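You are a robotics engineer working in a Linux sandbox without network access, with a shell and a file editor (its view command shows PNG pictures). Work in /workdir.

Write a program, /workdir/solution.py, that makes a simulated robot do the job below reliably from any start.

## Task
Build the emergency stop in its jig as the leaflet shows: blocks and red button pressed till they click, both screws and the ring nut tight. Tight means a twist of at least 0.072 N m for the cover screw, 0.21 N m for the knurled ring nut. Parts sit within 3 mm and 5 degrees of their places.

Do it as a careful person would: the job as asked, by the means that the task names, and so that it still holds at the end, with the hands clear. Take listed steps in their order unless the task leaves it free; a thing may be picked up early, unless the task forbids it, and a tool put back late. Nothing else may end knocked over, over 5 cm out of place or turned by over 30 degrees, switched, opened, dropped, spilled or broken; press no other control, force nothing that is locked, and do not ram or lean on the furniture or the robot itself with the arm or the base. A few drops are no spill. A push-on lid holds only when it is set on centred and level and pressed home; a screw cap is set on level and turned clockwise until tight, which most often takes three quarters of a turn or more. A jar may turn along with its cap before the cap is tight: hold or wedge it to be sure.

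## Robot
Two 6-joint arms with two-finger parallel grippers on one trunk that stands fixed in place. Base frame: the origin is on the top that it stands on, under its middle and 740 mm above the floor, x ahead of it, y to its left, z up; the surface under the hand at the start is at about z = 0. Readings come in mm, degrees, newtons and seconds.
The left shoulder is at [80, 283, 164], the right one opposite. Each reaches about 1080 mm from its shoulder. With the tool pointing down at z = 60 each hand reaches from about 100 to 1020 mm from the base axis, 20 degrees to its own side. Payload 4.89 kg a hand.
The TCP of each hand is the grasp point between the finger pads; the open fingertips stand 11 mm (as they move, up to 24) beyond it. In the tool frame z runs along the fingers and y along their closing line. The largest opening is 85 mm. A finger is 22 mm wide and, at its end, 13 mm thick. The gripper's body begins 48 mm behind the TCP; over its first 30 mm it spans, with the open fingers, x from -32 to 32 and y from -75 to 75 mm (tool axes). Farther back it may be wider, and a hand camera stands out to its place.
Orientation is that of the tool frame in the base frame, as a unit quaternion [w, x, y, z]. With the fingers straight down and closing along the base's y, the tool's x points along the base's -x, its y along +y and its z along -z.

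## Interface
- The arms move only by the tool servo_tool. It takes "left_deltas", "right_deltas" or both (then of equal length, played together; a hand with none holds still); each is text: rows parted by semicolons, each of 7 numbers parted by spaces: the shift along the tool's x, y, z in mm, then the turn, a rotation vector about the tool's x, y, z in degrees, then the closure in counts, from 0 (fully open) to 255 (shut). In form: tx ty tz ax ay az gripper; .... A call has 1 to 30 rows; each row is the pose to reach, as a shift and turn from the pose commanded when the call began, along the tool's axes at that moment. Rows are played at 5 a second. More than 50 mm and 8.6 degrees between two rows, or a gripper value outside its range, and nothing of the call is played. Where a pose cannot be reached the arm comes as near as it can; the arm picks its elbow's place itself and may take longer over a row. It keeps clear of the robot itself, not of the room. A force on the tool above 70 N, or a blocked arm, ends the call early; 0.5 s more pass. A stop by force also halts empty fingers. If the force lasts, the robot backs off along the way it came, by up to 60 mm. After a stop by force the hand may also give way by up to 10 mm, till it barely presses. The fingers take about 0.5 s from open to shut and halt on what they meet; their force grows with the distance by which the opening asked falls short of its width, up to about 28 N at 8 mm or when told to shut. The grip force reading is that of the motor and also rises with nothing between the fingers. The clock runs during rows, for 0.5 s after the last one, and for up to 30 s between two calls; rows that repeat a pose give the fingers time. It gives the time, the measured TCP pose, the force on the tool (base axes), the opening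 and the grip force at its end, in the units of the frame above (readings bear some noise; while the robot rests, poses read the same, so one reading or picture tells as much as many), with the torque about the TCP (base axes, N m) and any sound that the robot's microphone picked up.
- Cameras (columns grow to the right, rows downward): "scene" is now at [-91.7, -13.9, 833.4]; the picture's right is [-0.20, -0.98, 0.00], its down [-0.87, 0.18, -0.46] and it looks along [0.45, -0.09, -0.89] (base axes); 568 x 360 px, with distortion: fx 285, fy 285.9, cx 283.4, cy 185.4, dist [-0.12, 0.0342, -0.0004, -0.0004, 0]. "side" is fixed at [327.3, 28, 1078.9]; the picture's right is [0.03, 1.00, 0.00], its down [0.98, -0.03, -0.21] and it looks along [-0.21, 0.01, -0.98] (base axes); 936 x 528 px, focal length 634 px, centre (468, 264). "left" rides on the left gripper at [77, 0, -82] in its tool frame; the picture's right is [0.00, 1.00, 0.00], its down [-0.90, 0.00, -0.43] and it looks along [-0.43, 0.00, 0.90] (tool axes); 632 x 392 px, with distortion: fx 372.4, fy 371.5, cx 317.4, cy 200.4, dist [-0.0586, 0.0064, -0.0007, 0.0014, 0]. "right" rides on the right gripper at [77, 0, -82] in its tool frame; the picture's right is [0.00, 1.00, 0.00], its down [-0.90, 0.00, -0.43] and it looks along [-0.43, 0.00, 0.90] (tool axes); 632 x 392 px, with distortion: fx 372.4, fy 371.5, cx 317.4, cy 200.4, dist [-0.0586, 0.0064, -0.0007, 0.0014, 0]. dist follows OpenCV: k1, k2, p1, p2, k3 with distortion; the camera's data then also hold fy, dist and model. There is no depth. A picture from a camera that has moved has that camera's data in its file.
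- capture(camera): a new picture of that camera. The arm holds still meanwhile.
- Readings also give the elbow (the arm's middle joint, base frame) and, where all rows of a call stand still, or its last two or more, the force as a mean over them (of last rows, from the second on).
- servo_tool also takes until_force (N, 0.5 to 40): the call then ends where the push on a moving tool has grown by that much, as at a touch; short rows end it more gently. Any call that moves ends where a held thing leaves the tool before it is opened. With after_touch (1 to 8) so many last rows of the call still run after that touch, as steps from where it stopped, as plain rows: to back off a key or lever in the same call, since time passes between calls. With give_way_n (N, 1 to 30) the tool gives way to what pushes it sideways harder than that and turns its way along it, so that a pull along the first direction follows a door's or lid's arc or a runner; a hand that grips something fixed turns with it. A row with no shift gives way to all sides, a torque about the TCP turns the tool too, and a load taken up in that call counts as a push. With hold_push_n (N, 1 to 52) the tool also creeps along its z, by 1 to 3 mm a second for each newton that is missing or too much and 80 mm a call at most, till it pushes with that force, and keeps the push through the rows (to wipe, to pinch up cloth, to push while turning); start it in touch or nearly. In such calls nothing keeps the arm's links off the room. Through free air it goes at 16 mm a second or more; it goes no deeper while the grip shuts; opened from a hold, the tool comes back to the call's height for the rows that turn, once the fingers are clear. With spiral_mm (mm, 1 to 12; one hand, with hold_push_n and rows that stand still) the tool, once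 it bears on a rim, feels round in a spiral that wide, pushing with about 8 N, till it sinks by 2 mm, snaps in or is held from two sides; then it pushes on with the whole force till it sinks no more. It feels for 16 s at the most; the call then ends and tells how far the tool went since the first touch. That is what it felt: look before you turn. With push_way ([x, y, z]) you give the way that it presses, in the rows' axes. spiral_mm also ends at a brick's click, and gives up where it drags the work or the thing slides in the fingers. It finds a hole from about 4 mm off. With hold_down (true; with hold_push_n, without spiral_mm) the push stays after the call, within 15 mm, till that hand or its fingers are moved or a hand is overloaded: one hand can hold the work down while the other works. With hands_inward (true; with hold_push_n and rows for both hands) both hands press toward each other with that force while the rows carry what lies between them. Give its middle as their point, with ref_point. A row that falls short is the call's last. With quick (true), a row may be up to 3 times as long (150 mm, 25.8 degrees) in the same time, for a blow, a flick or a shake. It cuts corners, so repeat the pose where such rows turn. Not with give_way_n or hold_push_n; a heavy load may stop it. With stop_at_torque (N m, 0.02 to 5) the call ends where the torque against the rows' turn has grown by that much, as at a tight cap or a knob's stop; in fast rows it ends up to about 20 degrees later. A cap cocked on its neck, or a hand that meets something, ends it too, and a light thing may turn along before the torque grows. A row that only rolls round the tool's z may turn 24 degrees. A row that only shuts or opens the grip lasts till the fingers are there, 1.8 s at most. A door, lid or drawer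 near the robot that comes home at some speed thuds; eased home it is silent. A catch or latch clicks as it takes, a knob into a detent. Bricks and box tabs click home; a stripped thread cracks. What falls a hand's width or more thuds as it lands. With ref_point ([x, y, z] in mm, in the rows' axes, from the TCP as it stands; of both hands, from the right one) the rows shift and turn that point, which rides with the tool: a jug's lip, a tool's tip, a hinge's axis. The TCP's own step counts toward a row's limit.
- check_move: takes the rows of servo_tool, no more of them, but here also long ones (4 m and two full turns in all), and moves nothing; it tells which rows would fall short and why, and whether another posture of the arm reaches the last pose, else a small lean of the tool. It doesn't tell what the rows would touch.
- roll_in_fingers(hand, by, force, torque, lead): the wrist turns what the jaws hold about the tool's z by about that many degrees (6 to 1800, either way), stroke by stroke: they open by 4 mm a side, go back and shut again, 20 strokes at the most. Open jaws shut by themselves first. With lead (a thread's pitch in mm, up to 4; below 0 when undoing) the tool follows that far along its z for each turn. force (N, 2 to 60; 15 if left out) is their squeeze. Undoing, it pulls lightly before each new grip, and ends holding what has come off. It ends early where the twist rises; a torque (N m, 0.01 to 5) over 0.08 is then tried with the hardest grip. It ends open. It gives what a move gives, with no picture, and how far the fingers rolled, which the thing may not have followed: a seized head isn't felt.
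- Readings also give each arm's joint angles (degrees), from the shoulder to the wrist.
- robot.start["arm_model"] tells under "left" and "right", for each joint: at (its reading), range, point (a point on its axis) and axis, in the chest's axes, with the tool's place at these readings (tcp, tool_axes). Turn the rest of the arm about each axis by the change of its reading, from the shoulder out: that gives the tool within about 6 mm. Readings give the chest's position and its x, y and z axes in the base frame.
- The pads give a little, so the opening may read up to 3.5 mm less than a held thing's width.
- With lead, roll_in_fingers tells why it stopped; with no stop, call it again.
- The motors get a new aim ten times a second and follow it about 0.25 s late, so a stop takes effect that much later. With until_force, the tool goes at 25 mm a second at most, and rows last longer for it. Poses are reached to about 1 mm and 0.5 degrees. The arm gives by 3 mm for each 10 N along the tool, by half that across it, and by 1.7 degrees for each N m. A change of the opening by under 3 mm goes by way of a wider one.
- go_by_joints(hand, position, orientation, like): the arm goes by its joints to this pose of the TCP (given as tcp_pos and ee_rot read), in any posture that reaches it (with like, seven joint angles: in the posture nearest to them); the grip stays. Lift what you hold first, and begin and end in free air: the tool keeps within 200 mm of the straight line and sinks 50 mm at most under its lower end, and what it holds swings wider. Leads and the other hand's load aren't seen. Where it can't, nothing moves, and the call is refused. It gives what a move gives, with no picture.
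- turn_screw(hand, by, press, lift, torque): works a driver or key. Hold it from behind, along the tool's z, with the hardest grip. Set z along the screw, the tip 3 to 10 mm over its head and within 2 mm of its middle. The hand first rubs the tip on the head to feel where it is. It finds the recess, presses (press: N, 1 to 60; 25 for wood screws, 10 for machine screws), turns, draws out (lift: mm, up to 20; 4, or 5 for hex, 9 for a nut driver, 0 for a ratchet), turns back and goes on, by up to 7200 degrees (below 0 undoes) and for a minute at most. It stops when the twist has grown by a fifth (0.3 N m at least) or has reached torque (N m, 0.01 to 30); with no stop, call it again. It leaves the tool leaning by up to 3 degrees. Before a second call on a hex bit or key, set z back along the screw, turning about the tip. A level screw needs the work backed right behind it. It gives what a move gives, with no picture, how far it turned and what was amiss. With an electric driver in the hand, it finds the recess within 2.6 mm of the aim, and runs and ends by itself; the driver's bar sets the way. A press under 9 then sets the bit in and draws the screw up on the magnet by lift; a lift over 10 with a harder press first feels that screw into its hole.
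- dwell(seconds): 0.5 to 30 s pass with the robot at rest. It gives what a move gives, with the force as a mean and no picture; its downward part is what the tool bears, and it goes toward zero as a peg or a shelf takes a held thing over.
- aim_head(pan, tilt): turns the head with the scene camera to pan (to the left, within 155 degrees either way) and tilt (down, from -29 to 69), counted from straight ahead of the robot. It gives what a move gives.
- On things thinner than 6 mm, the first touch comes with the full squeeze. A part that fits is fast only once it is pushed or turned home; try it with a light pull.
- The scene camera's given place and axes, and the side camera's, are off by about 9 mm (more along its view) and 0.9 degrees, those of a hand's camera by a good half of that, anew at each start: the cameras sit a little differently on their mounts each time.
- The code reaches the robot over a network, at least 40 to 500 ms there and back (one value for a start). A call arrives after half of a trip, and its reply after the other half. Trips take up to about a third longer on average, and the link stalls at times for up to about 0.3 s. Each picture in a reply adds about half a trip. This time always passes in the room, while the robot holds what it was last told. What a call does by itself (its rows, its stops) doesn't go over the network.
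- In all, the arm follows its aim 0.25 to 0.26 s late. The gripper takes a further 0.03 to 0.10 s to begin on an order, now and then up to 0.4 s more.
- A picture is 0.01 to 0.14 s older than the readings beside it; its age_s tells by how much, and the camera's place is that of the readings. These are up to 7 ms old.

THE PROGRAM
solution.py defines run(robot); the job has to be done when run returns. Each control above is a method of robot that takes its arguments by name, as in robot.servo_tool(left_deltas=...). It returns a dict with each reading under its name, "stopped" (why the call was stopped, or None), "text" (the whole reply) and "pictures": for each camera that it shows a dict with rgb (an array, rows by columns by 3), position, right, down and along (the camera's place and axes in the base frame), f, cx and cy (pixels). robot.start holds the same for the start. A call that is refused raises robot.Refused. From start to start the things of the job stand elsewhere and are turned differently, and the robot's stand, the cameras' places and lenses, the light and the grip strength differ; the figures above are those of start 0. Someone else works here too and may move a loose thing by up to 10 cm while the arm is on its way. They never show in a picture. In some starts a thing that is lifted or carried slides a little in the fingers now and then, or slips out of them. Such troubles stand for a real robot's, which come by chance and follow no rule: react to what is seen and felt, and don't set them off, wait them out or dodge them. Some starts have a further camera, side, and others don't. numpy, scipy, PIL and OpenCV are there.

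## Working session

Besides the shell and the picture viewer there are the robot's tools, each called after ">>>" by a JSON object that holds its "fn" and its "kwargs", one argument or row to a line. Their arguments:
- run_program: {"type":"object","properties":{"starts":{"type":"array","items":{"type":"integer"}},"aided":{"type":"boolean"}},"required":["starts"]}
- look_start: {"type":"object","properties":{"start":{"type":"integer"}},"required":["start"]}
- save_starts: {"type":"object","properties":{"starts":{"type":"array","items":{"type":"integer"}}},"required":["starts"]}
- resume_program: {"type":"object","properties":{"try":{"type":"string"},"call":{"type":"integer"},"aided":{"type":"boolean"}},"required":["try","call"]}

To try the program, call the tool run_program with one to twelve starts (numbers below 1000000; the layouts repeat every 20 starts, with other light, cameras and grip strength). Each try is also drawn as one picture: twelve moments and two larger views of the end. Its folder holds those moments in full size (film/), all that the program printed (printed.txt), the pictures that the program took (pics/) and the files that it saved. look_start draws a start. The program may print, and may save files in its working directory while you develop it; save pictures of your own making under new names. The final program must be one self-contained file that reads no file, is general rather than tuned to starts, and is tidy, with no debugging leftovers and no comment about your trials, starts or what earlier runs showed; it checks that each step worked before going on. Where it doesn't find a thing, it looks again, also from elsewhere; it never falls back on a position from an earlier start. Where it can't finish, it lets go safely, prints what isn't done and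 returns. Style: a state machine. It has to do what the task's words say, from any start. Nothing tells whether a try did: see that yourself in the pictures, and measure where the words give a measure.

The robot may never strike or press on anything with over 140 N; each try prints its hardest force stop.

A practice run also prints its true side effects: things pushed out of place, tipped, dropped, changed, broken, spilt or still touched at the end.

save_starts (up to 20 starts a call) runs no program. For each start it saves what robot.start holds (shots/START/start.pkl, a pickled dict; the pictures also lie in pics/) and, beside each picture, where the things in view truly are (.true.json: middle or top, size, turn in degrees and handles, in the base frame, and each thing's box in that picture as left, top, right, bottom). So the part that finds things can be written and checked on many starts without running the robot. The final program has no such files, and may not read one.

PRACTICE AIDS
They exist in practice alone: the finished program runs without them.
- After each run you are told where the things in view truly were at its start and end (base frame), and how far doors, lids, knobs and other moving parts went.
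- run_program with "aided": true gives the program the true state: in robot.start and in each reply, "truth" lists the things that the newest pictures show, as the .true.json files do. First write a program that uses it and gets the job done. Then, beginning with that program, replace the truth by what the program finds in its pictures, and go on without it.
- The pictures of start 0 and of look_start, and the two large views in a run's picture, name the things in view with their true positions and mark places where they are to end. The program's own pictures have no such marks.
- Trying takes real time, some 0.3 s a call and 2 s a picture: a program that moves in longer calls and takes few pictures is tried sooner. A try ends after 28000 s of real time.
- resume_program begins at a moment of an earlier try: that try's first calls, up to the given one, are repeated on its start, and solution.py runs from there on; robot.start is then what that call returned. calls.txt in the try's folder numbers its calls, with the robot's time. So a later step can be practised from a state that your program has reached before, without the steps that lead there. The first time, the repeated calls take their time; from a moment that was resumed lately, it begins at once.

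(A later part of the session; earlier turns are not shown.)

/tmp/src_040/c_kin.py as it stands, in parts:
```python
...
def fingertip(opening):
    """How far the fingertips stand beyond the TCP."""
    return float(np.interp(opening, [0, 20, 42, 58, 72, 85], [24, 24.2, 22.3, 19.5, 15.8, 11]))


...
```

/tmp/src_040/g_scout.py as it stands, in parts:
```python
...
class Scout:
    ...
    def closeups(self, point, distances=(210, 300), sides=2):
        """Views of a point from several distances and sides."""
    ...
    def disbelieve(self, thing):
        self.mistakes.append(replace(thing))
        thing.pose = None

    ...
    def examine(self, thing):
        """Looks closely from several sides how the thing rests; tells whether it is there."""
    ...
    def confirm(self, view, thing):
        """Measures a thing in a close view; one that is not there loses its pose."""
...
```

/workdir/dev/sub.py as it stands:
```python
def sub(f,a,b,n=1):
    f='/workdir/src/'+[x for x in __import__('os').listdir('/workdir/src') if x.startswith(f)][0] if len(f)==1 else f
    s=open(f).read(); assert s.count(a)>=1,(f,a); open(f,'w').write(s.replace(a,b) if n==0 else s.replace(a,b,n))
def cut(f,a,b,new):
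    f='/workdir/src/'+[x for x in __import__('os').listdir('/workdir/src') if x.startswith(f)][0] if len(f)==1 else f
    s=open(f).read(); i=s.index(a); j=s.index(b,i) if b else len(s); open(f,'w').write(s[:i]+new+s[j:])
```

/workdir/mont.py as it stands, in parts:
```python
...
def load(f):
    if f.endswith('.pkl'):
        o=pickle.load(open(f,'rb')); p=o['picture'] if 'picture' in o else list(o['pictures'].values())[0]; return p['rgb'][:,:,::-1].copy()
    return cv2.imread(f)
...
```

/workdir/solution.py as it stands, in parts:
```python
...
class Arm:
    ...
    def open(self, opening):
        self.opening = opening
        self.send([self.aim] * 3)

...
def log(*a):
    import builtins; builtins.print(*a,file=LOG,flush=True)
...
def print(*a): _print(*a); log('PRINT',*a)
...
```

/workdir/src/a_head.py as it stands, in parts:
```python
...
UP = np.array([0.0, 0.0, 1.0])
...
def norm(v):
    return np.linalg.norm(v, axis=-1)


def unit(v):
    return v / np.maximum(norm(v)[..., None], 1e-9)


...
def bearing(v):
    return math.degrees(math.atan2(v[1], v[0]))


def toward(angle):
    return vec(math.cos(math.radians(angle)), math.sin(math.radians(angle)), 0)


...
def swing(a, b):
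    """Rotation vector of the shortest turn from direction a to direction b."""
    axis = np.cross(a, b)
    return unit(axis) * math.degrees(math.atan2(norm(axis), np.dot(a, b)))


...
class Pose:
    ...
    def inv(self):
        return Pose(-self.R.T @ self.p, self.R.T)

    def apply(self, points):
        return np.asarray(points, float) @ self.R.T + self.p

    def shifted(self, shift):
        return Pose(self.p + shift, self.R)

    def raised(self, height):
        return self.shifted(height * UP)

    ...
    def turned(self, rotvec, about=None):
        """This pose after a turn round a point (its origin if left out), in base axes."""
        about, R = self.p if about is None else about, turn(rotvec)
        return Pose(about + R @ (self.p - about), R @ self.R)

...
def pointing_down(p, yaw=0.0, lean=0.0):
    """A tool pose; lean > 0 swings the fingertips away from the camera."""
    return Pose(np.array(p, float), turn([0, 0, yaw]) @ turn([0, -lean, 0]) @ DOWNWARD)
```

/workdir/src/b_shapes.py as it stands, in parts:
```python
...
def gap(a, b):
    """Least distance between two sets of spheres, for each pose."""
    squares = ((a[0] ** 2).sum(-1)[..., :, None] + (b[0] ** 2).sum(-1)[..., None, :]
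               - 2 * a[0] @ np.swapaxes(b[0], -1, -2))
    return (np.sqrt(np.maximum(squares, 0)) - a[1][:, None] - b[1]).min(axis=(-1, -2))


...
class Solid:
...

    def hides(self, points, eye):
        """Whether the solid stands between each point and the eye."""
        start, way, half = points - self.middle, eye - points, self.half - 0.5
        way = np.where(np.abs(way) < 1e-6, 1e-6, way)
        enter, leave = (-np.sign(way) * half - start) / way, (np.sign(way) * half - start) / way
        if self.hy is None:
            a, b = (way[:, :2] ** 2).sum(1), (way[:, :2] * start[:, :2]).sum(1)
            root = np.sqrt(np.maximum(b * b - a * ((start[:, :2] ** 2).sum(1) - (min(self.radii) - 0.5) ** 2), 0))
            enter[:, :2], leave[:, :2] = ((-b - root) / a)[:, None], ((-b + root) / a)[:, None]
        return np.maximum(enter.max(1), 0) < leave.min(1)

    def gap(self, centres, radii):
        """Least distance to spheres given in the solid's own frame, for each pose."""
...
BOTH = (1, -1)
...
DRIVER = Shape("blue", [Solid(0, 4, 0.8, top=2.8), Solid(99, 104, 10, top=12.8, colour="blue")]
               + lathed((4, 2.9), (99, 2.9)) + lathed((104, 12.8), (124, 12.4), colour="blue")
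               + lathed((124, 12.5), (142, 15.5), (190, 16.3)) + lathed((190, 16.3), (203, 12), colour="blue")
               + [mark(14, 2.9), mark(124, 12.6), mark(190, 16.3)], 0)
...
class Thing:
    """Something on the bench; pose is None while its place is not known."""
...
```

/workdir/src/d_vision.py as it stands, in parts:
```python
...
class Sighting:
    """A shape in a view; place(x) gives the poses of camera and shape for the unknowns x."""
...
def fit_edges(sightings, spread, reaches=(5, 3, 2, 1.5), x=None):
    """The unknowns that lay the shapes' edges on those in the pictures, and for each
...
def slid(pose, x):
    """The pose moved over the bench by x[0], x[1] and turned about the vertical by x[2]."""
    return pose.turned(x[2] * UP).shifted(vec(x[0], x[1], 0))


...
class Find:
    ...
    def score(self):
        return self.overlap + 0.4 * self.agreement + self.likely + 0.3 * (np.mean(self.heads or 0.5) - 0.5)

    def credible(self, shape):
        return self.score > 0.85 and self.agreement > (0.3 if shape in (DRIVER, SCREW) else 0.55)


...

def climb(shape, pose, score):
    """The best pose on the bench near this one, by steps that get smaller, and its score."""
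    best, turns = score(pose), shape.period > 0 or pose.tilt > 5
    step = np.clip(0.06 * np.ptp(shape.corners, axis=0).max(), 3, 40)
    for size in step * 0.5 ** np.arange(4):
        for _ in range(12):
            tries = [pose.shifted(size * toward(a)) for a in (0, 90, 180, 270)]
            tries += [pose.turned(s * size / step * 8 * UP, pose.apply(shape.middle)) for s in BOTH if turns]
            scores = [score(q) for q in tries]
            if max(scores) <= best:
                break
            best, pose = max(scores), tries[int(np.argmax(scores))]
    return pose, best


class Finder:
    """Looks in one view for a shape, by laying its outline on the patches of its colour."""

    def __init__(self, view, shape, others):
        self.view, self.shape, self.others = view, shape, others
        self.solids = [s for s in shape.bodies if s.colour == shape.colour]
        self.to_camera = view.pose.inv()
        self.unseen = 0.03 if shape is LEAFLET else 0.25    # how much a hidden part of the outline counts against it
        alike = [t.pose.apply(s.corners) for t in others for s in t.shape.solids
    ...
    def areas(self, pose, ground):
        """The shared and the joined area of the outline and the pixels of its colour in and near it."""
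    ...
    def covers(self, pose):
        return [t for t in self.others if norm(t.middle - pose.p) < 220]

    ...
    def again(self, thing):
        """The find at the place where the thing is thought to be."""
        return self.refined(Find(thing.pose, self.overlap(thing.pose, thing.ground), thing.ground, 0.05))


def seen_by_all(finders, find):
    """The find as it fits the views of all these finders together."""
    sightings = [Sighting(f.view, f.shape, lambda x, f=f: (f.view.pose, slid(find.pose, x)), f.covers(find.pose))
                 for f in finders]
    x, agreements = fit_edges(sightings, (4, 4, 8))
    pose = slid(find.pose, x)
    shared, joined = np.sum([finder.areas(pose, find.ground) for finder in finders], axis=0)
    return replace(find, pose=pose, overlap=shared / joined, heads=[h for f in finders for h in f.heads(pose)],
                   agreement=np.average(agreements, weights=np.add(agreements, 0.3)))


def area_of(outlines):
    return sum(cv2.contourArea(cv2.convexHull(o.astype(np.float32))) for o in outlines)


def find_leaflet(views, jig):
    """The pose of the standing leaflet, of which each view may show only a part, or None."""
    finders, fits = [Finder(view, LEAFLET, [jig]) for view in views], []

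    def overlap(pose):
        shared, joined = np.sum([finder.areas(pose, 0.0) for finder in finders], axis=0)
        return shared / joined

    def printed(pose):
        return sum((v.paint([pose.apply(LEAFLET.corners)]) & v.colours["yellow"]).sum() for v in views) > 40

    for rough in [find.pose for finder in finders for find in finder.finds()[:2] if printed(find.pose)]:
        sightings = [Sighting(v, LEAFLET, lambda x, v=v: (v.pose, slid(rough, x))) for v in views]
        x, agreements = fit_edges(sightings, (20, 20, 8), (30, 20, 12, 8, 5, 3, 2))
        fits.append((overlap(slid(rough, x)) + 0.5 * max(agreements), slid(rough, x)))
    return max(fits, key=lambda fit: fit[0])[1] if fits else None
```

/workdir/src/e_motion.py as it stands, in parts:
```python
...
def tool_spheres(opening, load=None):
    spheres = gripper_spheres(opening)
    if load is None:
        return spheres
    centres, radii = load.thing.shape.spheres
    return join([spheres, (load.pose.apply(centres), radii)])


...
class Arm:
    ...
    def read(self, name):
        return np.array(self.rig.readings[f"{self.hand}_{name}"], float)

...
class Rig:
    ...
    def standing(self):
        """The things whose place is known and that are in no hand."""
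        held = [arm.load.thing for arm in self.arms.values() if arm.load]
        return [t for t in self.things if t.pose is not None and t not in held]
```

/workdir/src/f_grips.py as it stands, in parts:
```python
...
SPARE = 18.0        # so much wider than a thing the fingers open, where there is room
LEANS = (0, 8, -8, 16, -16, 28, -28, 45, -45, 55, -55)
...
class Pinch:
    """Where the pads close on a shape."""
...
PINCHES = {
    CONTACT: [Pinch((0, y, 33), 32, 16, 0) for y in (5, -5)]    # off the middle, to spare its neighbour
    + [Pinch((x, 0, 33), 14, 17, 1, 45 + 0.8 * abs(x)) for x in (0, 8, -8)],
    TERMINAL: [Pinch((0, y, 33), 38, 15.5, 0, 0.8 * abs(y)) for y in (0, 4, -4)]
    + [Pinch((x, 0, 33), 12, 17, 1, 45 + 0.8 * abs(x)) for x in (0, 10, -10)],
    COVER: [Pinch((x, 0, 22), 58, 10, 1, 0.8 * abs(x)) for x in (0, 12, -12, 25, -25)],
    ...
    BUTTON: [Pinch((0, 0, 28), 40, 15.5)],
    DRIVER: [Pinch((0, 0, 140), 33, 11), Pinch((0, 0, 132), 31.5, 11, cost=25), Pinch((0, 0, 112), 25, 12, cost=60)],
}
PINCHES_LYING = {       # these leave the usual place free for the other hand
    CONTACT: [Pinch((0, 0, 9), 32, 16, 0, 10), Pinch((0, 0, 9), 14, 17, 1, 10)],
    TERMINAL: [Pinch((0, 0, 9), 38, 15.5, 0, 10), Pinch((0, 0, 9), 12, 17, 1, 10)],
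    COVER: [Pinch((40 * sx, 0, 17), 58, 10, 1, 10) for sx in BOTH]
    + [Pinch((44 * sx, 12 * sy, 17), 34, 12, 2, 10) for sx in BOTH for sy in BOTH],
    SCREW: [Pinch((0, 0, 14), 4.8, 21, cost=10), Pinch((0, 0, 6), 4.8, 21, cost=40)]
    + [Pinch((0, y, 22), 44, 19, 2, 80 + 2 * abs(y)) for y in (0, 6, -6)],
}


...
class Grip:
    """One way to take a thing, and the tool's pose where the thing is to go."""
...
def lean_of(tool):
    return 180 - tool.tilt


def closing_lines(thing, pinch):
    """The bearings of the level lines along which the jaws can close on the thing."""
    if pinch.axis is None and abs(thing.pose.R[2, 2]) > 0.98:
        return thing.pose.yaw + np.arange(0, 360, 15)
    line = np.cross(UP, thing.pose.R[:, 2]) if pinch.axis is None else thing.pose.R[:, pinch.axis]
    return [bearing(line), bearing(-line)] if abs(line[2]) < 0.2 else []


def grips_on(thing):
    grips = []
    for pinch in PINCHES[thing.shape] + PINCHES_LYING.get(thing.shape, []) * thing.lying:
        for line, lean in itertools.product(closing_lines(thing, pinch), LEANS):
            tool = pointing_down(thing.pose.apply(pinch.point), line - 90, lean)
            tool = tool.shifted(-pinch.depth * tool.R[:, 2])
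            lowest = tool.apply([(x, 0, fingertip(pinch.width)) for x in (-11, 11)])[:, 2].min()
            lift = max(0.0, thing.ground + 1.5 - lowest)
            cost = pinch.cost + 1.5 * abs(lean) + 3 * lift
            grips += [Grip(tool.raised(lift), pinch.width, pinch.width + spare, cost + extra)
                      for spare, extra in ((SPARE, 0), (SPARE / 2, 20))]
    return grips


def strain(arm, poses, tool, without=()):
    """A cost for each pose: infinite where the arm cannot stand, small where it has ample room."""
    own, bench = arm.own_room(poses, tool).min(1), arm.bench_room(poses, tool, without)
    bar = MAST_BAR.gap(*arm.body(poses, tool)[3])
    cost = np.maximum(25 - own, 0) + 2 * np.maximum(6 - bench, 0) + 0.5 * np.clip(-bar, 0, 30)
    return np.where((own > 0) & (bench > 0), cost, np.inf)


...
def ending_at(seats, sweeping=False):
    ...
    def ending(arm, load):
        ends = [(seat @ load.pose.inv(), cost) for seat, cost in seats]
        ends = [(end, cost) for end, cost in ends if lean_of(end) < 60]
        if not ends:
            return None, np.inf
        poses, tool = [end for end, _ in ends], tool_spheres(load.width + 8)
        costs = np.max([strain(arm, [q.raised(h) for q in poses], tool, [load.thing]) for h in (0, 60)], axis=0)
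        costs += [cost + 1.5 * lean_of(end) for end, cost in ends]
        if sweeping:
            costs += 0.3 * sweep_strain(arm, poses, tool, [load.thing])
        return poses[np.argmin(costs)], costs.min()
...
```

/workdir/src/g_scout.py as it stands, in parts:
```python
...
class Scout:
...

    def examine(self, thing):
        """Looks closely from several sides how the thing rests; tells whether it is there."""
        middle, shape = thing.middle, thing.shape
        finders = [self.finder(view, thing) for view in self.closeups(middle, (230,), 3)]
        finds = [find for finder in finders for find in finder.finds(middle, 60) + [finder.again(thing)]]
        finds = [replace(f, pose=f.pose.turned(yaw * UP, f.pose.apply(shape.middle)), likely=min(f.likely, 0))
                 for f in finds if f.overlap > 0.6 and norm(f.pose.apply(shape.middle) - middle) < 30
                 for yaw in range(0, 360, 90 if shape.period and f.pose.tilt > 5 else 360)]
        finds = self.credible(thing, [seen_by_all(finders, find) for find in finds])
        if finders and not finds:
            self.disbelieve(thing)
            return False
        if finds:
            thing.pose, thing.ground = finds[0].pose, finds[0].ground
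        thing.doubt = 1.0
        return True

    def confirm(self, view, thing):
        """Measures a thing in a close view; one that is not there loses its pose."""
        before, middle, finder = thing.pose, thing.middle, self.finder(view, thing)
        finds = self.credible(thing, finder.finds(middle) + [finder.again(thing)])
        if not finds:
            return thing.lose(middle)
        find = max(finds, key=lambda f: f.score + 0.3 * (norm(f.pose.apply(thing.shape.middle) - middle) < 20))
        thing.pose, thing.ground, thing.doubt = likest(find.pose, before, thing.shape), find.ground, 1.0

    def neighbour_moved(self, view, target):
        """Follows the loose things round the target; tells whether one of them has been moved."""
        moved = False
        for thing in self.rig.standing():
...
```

View /workdir/v/a.png

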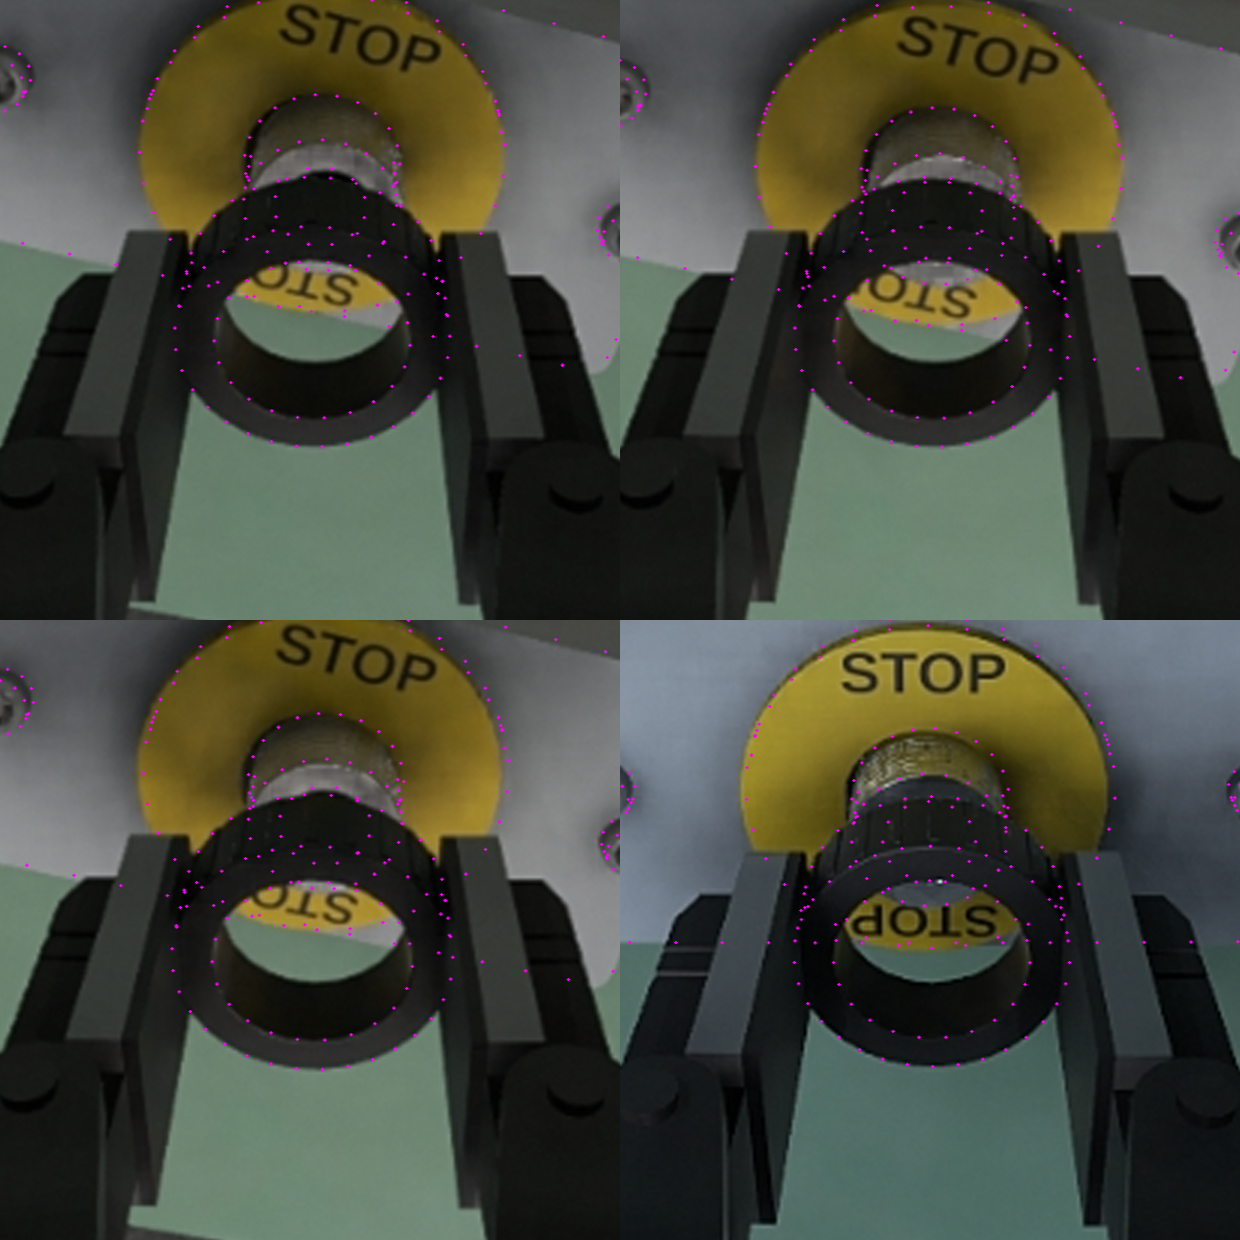

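```bash
cd /workdir && python3 - <<'EOF'
import glob,re,collections
C=collections.defaultdict(list)
for f in sorted(glob.glob('runs/03[89]_*/log.txt')+glob.glob('runs/04[02]_*/log.txt')):
    n=collections.Counter()
    for l in open(f):
        m=re.match(r' TAP (.*) (True|False) from',l)
        if m:
            k=m[1].replace('first ','').replace('second ',''); n[m[1]]+=1
            if m[2]=='True': C[k].append(n.pop(m[1]))
    for k,v in n.items(): C[k.replace('first ','').replace('second ','')].append(100+v)
for k,v in C.items(): print(k,sorted(collections.Counter(v).items()))
EOF
grep -l spiral runs/*/solution.py | tr '\n' ' '; grep -h -i 'spiral' runs/*/log.txt runs/*/printed.txt 2>/dev/null | cut -c1-330 | head -12
```

```text
contact block [(1, 62), (2, 16), (3, 4), (4, 1), (7, 1)]
terminal block [(1, 27), (2, 8), (3, 5), (6, 1), (63, 1), (102, 1)]
cover [(1, 37)]
screw [(1, 59), (2, 3), (3, 2), (4, 2), (9, 1), (16, 1), (24, 1), (132, 2)]
legend ring [(1, 16), (2, 1), (3, 3), (4, 2), (11, 1)]
ring nut [(1, 9), (2, 7), (3, 4), (6, 1), (22, 1), (140, 1)]
red button [(1, 21), (2, 1)]
runs/026_start6/solution.py runs/033_start2/solution.py runs/033_start6/solution.py runs/034_start0/solution.py runs/034_start2/solution.py runs/034_start6/solution.py runs/035_start0/solution.py spiral t 605.5 [130.3, 51.9, 99.5] yaw -90.2 tilt [-0.2 -0.9] F [-0.5, -0.8, 0.6] T [0.07, -0.02, 0.01] w 31.0 gf 31.2 the left tool went since the first touch: [0.2, 3.0, 0.7] | stopped in row 2 (left hand): it sank and bears again, or is held from two sides; the commanded pose is now the measured one
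  #59 t158 servo r n2 [129.4  41.4  60.1] y-91 l0.4 F[ 0.5 -0.6  0.4] w32.2 g27 {'hold_push_n': 12, 'spiral_mm': 4.0} the right tool went since the first touch: [-1.5, -2.8, -5.6] | heard: snap | stopped in row 2 (right hand): it sank and bears again, or is held from two sides; the commanded pose is now the measured one
  #74 t188 servo r n2 [129.5  58.4  60.4] y-90 l0.4 F[-1.  -0.3  0.8] w32.2 g28 {'hold_push_n': 12, 'spiral_mm': 4.0} the right tool went since the first touch: [0.1, 0.2, -0.8] | heard: snap | stopped in row 2 (right hand): it sank and bears again, or is held from two sides; the commanded pose is now the measured one
  #93 t227 servo r n2 [129.2  23.6  59.2] y-90 l0.4 F[-0.7 -0.6  0.9] w38.2 g28 {'hold_push_n': 12, 'spiral_mm': 4.0} the right tool went since the first touch: [0.3, -0.7, -4.7] | heard: snap | stopped in row 2 (right hand): it sank and bears again, or is held from two sides; the commanded pose is now the measured one
  #134 t317 servo r n2 [134.8   0.9 118.6] y120 l1.9 F[-1.5  0.4  7.2] w9.2 g28 {'hold_push_n': 9, 'spiral_mm': 4.0} the right tool went since the first touch: [4.2, 1.0, -5.9]
  #254 t624 servo r n2 [171.7   0.7 253.8] y109 l1.6 F[-0.9  0.5  7.2] w32.3 g40 {'hold_push_n': 9, 'spiral_mm': 2} the right tool went since the first touch: [0.9, 0.3, 0.0]
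  #278 t683 servo r n2 [171.9  -2.2 253.6] y109 l2.2 F[-0.6  0.1  8. ] w31.8 g40 {'hold_push_n': 9, 'spiral_mm': 2} the right tool went since the first touch: [0.9, -1.7, -0.1]
  #303 t741 servo r n2 [172.   -1.4 257.3] y109 l2.0 F[-2.1  0.   7.4] w31.8 g40 {'hold_push_n': 9, 'spiral_mm': 2} the right tool went since the first touch: [1.6, 0.4, 0.0]
  #398 t924 servo r n2 [171.8   0.1 252.8] y109 l1.1 F[-0.6 -0.1  7.9] w32.3 g40 {'hold_push_n': 9, 'spiral_mm': 2} the right tool went since the first touch: [1.4, 0.2, -0.1]
  #425 t985 servo r n2 [171.2  -0.9 252.7] y109 l0.4 F[-1.8  0.1  8. ] w31.9 g40 {'hold_push_n': 9, 'spiral_mm': 2} the right tool went since the first touch: [0.8, 0.4, 0.0]
  #454 t1047 servo r n2 [172.2  -0.5 252.5] y109 l0.3 F[-0.8 -1.   5.8] w31.9 g40 {'hold_push_n': 9, 'spiral_mm': 2} the right tool went since the first touch: [1.7, 0.6, 0.0]
  #548 t1231 servo r n2 [171.4  -2.4 253.9] y109 l0.6 F[-0.8  0.8  7.5] w32.9 g40 {'hold_push_n': 9, 'spiral_mm': 2} the right tool went since the first touch: [0.3, -1.7, -0.1]
```

```bash
cd /workdir && for r in 033_start2 033_start6 034_start0 034_start2 034_start6 035_start0; do awk -v r=$r '/^STEP/{s=$2} /spiral_mm/ && (s=="NUT"||s=="RING"||s=="BUTTON"){print r, s, $0}' runs/$r/log.txt | sed -e 's/the commanded pose.*//; s/  */ /g' | cut -c1-290; done | head -20; grep -h -B6 -A6 '^spiral t' runs/026_start6/printed.txt | cut -c1-200 | head -30
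```

```text
(no output)
```

```bash
cd /workdir && export OMP_NUM_THREADS=1 OPENBLAS_NUM_THREADS=1 && cp -r src /tmp/src_042 && cat > /tmp/e6.py <<'EOF'
exec(open('/workdir/dev/sub.py').read())
# driver widths, shaft pinch
sub('f', '''    DRIVER: [Pinch((0, 0, 140), 33, 11), Pinch((0, 0, 132), 31.5, 11, cost=25), Pinch((0, 0, 112), 25, 12, cost=60)],''',
 '''    DRIVER: [Pinch((0, 0, 140), 31.5, 11), Pinch((0, 0, 132), 30.5, 11, cost=25),   # the handle has six sides
             Pinch((0, 0, 112), 24, 12, cost=60)],''')
sub('f', '''    + [Pinch((0, y, 22), 44, 19, 2, 80 + 2 * abs(y)) for y in (0, 6, -6)],
''', '''    + [Pinch((0, y, 22), 44, 19, 2, 80 + 2 * abs(y)) for y in (0, 6, -6)],
    DRIVER: [Pinch((0, 0, 86), 5.8, 16, cost=110), Pinch((0, 0, 180), 31.5, 11, cost=110)],
''')
# closed fingers at the end
sub('f', '''        costs += [cost + 1.5 * lean_of(end) for end, cost in ends]
''', '''        costs += np.minimum(strain(arm, poses, tool_spheres(load.width - 2), [load.thing]), 60)
        costs += [cost + 1.5 * lean_of(end) for end, cost in ends]
''')
# tilted closing lines
cut('f', 'def closing_lines(thing, pinch):', 'def strain(', '''def closing_lines(thing, pinch):
    """The directions along which the jaws can close on the thing, as level as it allows."""
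    if pinch.axis is None and abs(thing.pose.R[2, 2]) > 0.99:
        return [toward(thing.pose.yaw + angle) for angle in range(0, 360, 15)]
    line = unit(np.cross(UP, thing.pose.R[:, 2])) if pinch.axis is None else thing.pose.R[:, pinch.axis]
    return [line, -line] if abs(line[2]) < 0.7 else []


def grips_on(thing):
    grips = []
    for pinch in PINCHES[thing.shape] + PINCHES_LYING.get(thing.shape, []) * thing.lying:
        tips = [(x, y * (pinch.width / 2 + 16), fingertip(pinch.width)) for x in (-11, 11) for y in BOTH]
        for line, lean in itertools.product(closing_lines(thing, pinch), LEANS):
            tool = pointing_down(thing.pose.apply(pinch.point), bearing(line) - 90, lean)
            tool = tool.turned(swing(tool.R[:, 1], line))
            tool = tool.shifted(-pinch.depth * tool.R[:, 2])
            lift = max(0.0, thing.ground + 1.5 - tool.apply(tips)[:, 2].min())
            cost = pinch.cost + 1.5 * lean_of(tool) + 3 * lift
            if lift < fingertip(pinch.width) - pinch.depth + 11:
                grips += [Grip(tool.raised(lift), pinch.width, pinch.width + spare, cost + extra)
                          for spare, extra in ((SPARE, 0), (SPARE / 2, 20))]
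    return grips


''')
# free fit
cut('d', 'def climb(shape, pose, score):', 'class Finder:', '''def climb(shape, pose, score, free=False):
    """The best pose near this one, by steps that get smaller, and its score.
    Unless it is free, the shape only slides and turns on the bench."""
    best, size = score(pose), np.ptp(shape.corners, axis=0).max()
    step, level = np.clip(0.06 * size, 3, 40), np.eye(3)[:2]
    shifts = np.eye(3) if free else level
    spins = [*level] * free + [UP] * bool(shape.period > 0 or pose.tilt > 5)
    for share in 0.5 ** np.arange(4):
        for _ in range(12):
            tries = [pose.shifted(s * share * step * axis) for s in BOTH for axis in shifts]
            tries += [pose.turned(s * share * 8 * axis, pose.apply(shape.middle)) for s in BOTH for axis in spins]
            scores = [score(q) for q in tries]
            if max(scores) <= best:
                break
            best, pose = max(scores), tries[int(np.argmax(scores))]
    return pose, best


''')
cut('d', 'def seen_by_all(finders, find):', 'def area_of(', '''def joint_overlap(finders, pose, ground=0.0):
    shared, joined = np.sum([finder.areas(pose, ground) for finder in finders], axis=0)
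    return shared / joined


def seen_by_all(finders, find, free=False):
    """The find as it fits the views of all these finders together; if free, at any tilt and height."""
    middle = find.pose.apply(finders[0].shape.middle)

    def place(x):
        return find.pose.turned(x[3:], middle).shifted(x[:3]) if free else slid(find.pose, x)

    sightings = [Sighting(f.view, f.shape, lambda x, f=f: (f.view.pose, place(x)), f.covers(find.pose))
                 for f in finders]
    x, agreements = fit_edges(sightings, (2, 2, 2, 3, 3, 3) if free else (4, 4, 8))
    return replace(find, pose=place(x), overlap=joint_overlap(finders, place(x), find.ground),
                   heads=[head for f in finders for head in f.heads(place(x))],
                   agreement=np.average(agreements, weights=np.add(agreements, 0.3)))


def leaning_finds(finders, rough):
    """The finds of a thing that leans on another one, from the (finder, find) pairs that take it to lie flat."""
    shape, others, starts, finds = finders[0].shape, finders[0].others, [], []
    for finder, find in rough:
        sight = finder.view.pose.p - find.pose.apply(shape.middle)
        poses = [find.pose.shifted(rise * sight / sight[2]) for rise in range(-20, 71, 5)]
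        starts.append(max(((joint_overlap(finders, q), q) for q in poses), key=lambda start: start[0]))
    for _, start in sorted(starts, key=lambda start: -start[0])[:5]:
        pose, overlap = climb(shape, start, lambda q: joint_overlap(finders, q), free=True)
        flips = [180 * axis for axis in pose.R.T[:2]] if shape.period and overlap > 0.6 else []
        for flip in [0 * UP] + flips:
            find = seen_by_all(finders, Find(pose.turned(flip, pose.apply(shape.middle)), overlap, 0.0, -0.12), True)
            thing = Thing("", shape, find.pose)
            lowest = find.pose.apply(shape.corners)[:, 2].min()
            if lowest > -3 and any(thing.touches(other, 3) for other in others):
                finds.append(replace(find, ground=max(lowest, 0.0)))
    return finds


''')
sub('d', '''    def overlap(pose):
        shared, joined = np.sum([finder.areas(pose, 0.0) for finder in finders], axis=0)
        return shared / joined

    def printed(pose):''', '''    def printed(pose):''')
sub('d', "fits.append((overlap(slid(rough, x))", "fits.append((joint_overlap(finders, slid(rough, x))")
sub('b', '''    def hides(self, points, eye):
        back = self.pose.inv()''', '''    def touches(self, other, within):
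        centres, radii = self.shape.spheres
        return other.gap((self.pose.apply(centres), radii)) < within

    def hides(self, points, eye):
        back = self.pose.inv()''')
cut('g', '    def examine(self, thing):', '    def confirm(', '''    def examine(self, thing):
        """Looks closely from several sides how the thing rests; tells whether it is there."""
        finders = [self.finder(view, thing) for view in self.closeups(thing.middle, (230,), 3)]
        finds = self.joint_finds(finders, thing)
        if finders and not finds:
            self.disbelieve(thing)
            return False
        if finds:
            thing.pose, thing.ground = finds[0].pose, finds[0].ground
        thing.doubt = 1.0
        return True

    def joint_finds(self, finders, thing):
        """The credible poses near the thing's own that fit all the finders' views, best first."""
        middle, shape = thing.middle, thing.shape
        rough = [(finder, find) for finder in finders for find in finder.finds(middle, 110) + [finder.again(thing)]
                 if find.overlap > 0.4 and norm(find.pose.apply(shape.middle) - middle) < 50]
        flat = [replace(f, pose=f.pose.turned(yaw * UP, f.pose.apply(shape.middle)), likely=min(f.likely, 0))
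                for _, f in rough if f.overlap > 0.6
                for yaw in range(0, 360, 90 if shape.period and f.pose.tilt > 5 else 360)]
        finds = [seen_by_all(finders, find) for find in flat]
        if len(finders) > 1 and self.close_to_others(thing):
            finds += leaning_finds(finders, rough)
        return self.credible(thing, finds)

    def close_to_others(self, thing):
        return any(thing.touches(other, 15) for other in self.rig.standing() if other is not thing)

''')
EOF
python3 /tmp/e6.py; for s in 205 209; do grep -n -E 'pic p|examine|spot .* \(' runs/042_start$s/log.txt | sed -n '/spot legend ring (array(\[138\|spot screwdriver (array(\[201/,+4p' | cut -c1-100 | head -6; ls runs/042_start$s | grep -E 'job.*(RING|RETURN)'; done
```

```text
527: spot legend ring (array([138.2, -49.6,   2. ]), 0, 0)
529:  #506 pic p058 left
531:  #508 pic p059 left
533:  #510 pic p060 left
534: examine legend ring None
835: spot legend ring (array([138.4, -48.7,   2. ]), 0, 0)
job_0427_RETURN_DRIVER.pkl
job_0445_RETURN_DRIVER.pkl
job_0462_RETURN_DRIVER.pkl
job_0489_RETURN_DRIVER.pkl
job_0489_RING.pkl
job_0498_RING.pkl
job_0586_RING.pkl
job_0669_RING.pkl
400: spot screwdriver (array([201.1, -16.8,  31.7]), -172, 88)
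402:  #384 pic p041 left
404:  #386 pic p042 left
407:  #389 pic p043 left
408: examine screwdriver None
886: spot screwdriver (array([201.1,  -9.7,  13.7]), -170, 88)
job_0361_RETURN_DRIVER.pkl
job_0376_RETURN_DRIVER.pkl
job_0513_RETURN_DRIVER.pkl
job_0660_RETURN_DRIVER.pkl
```

```bash
cd /workdir && ls && wc -l src/*.py && cat dev/sub.py && cat dev/loadjob.py && cat dev/lib.py
```

```text
build.py
dev
lg.sh
mont.py
pics
runs
shots
solution.py
src
start0
t.py
tab.py
v
   136 src/a_head.py
   241 src/b_shapes.py
    82 src/c_kin.py
   474 src/d_vision.py
   334 src/e_motion.py
   233 src/f_grips.py
   150 src/g_scout.py
   257 src/h_hands.py
   132 src/i_driver.py
   247 src/j_job.py
  2286 total
def sub(f,a,b,n=1):
    f='/workdir/src/'+[x for x in __import__('os').listdir('/workdir/src') if x.startswith(f)][0] if len(f)==1 else f
    s=open(f).read(); assert s.count(a)>=1,(f,a); open(f,'w').write(s.replace(a,b) if n==0 else s.replace(a,b,n))
def cut(f,a,b,new):
    f='/workdir/src/'+[x for x in __import__('os').listdir('/workdir/src') if x.startswith(f)][0] if len(f)==1 else f
    s=open(f).read(); i=s.index(a); j=s.index(b,i) if b else len(s); open(f,'w').write(s[:i]+new+s[j:])
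def load_job(f):
    d=os.path.dirname(f); robot=Fake(pickle.load(open(d+'/start.pkl','rb')))
    class U(pickle.Unpickler):
        def persistent_load(s,k): return robot if k=='robot' else eval(k)
    job=U(open(f,'rb')).load(); job.rig.deadline=1e9; robot.now.update(job.rig.readings); return job
def job_view(job,f):
    o=pickle.load(open(f,'rb')); job.rig.readings.update(o['readings']); a=job.rig.arms[o['hand']]
    v=a.view_of(o['picture']); v.truth=o.get('truth'); return v
import glob,os,json,pickle,time,sys
for f in sorted(glob.glob('/workdir/src/*.py'))+['/workdir/dev/truth.py']: exec(compile(open(f).read(),f,'exec'))
np.set_printoptions(precision=2,suppress=True,linewidth=170)
class Fake:
    """Kinematic stand-in for the robot."""
    class Refused(Exception): pass
    def __init__(s,start):
        s.start=start; s.now=dict(start); s.n=0; s.rows=0
    def servo_tool(s,**kw):
        s.n+=1
        for h in SIDE:
            if h+'_deltas' in kw:
                rows=np.array([r.split() for r in kw[h+'_deltas'].split(';')],float); s.rows+=len(rows)
                P=[Pose(vec(0,0,0),np.eye(3))]+[Pose(r[:3],turn(r[3:6])) for r in rows]
                for a,b in zip(P,P[1:]): assert norm(a.p-b.p)<50 and a.angle_to(b)<8.6,(norm(a.p-b.p),a.angle_to(b))
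                q=Pose(np.array(s.now[h+'_tcp_pos']),Rotation.from_quat(np.roll(s.now[h+'_ee_rot'],-1)).as_matrix())@P[-1]
                s.now[h+'_tcp_pos']=list(q.p); s.now[h+'_ee_rot']=list(np.roll(Rotation.from_matrix(q.R).as_quat(),1)); s.now[h+'_width']=85-rows[-1,6]/3
        s.now['stopped']=None; s.now['text']=''
        return dict(s.now)
def start_truth(s):
    T=[]
    for f in glob.glob(f'/workdir/shots/{s}/pics/*.true.json'): T+=json.load(open(f))['things']
    return T
def tyaw(q): return round(bearing((turn(-swing(-UP,q.R[:,2]))@q.R@DOWNWARD)[:,0]))
def rundir(s): return glob.glob(f'/workdir/runs/03[012]_start{s}')[0]
DRV={2:(57,198,78),3:(256,-220,-103),8:(31,228,77),11:(99,131,89),15:(265,-199,-99),16:(81,238,72),17:(23,206,63)}
LEAF={2:(-196,-12,90),8:(-177,-96,90),16:(-174,49,86),17:(-189,82,94)}
def load_rig(s):
    st=pickle.load(open(rundir(s)+'/start.pkl','rb')); T=start_truth(s)
    if s in DRV: T.append(dict(name='driver',centre=[*DRV[s][:2],15],yaw=DRV[s][2]))
    if s in LEAF: T.append(dict(name='leaflet',centre=[*LEAF[s][:2],133],yaw=LEAF[s][2]))
    rig=Rig(Fake(st),true_things(T)); rig.floor=0; rig.dir=rundir(s)
    f=f'/workdir/dev/mount{s}.pkl'
    rig.good={h:Pose(*v) for h,v in pickle.load(open(f,'rb')).items()} if os.path.exists(f) else None
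    return rig
def load_view(rig,name):
    o=pickle.load(open(name if '/' in name else f'{rig.dir}/{name}.pkl','rb')); rig.readings.update(o['readings']); a=rig.arms[o['hand']]; a.opening=0
    v=a.view_of(o['picture']); v.truth=o.get('truth'); return v
def overlay(v,items,sc=2,box=None,blind=False):
    im=v.rgb[:,:,::-1].astype(np.uint8).copy()
    if blind: cv2.drawContours(im,cv2.findContours(v.blind,cv2.RETR_LIST,cv2.CHAIN_APPROX_NONE)[0],-1,(0,255,255),1)
    im=cv2.resize(im,None,fx=sc,fy=sc,interpolation=cv2.INTER_CUBIC); U=[]
    for shape,pose in items:
        uv=v.project(pose.apply(shape.edges(pose.inv().apply(v.pose.p))[0])); U.append(uv)
        for q in uv: cv2.circle(im,tuple(np.round(((np.clip(q,-999,999)+.5)*sc-.5)*8).astype(int)),8,(255,0,255),-1,cv2.LINE_AA,3)
    if box:
        c=np.clip(((U[0].min(0)+U[0].max(0))/2*sc).astype(int),0,(v.size*sc).astype(int)); im=cv2.copyMakeBorder(im,box,box,box,box,0); im=im[c[1]+box//2:c[1]+box//2+box,c[0]+box//2:c[0]+box//2+box]
    return im
def sheet(ims,cols,f='/workdir/v/a.png'):
    ims=list(ims)
    while len(ims)%cols: ims.append(ims[0]*0)
    cv2.imwrite(f,np.vstack([np.hstack(ims[i:i+cols]) for i in range(0,len(ims),cols)]))
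def run_view(f):
    """A saved picture as a View with its own mount; also its load."""
    o=pickle.load(open(f,'rb')); d=os.path.dirname(f)
    if d not in RIGS: RIGS[d]=Rig(Fake(pickle.load(open(d+'/start.pkl','rb'))),[])
    rig=RIGS[d]; rig.readings.update(o['readings']); a=rig.arms[o['hand']]; a.opening=0; a.mount=Pose(*o['mount'])
    v=a.view_of(o['picture']); v.truth=o.get('truth'); v.load=o['load'] and (o['load'][0],Pose(*o['load'][1:])); return v
RIGS={}
```

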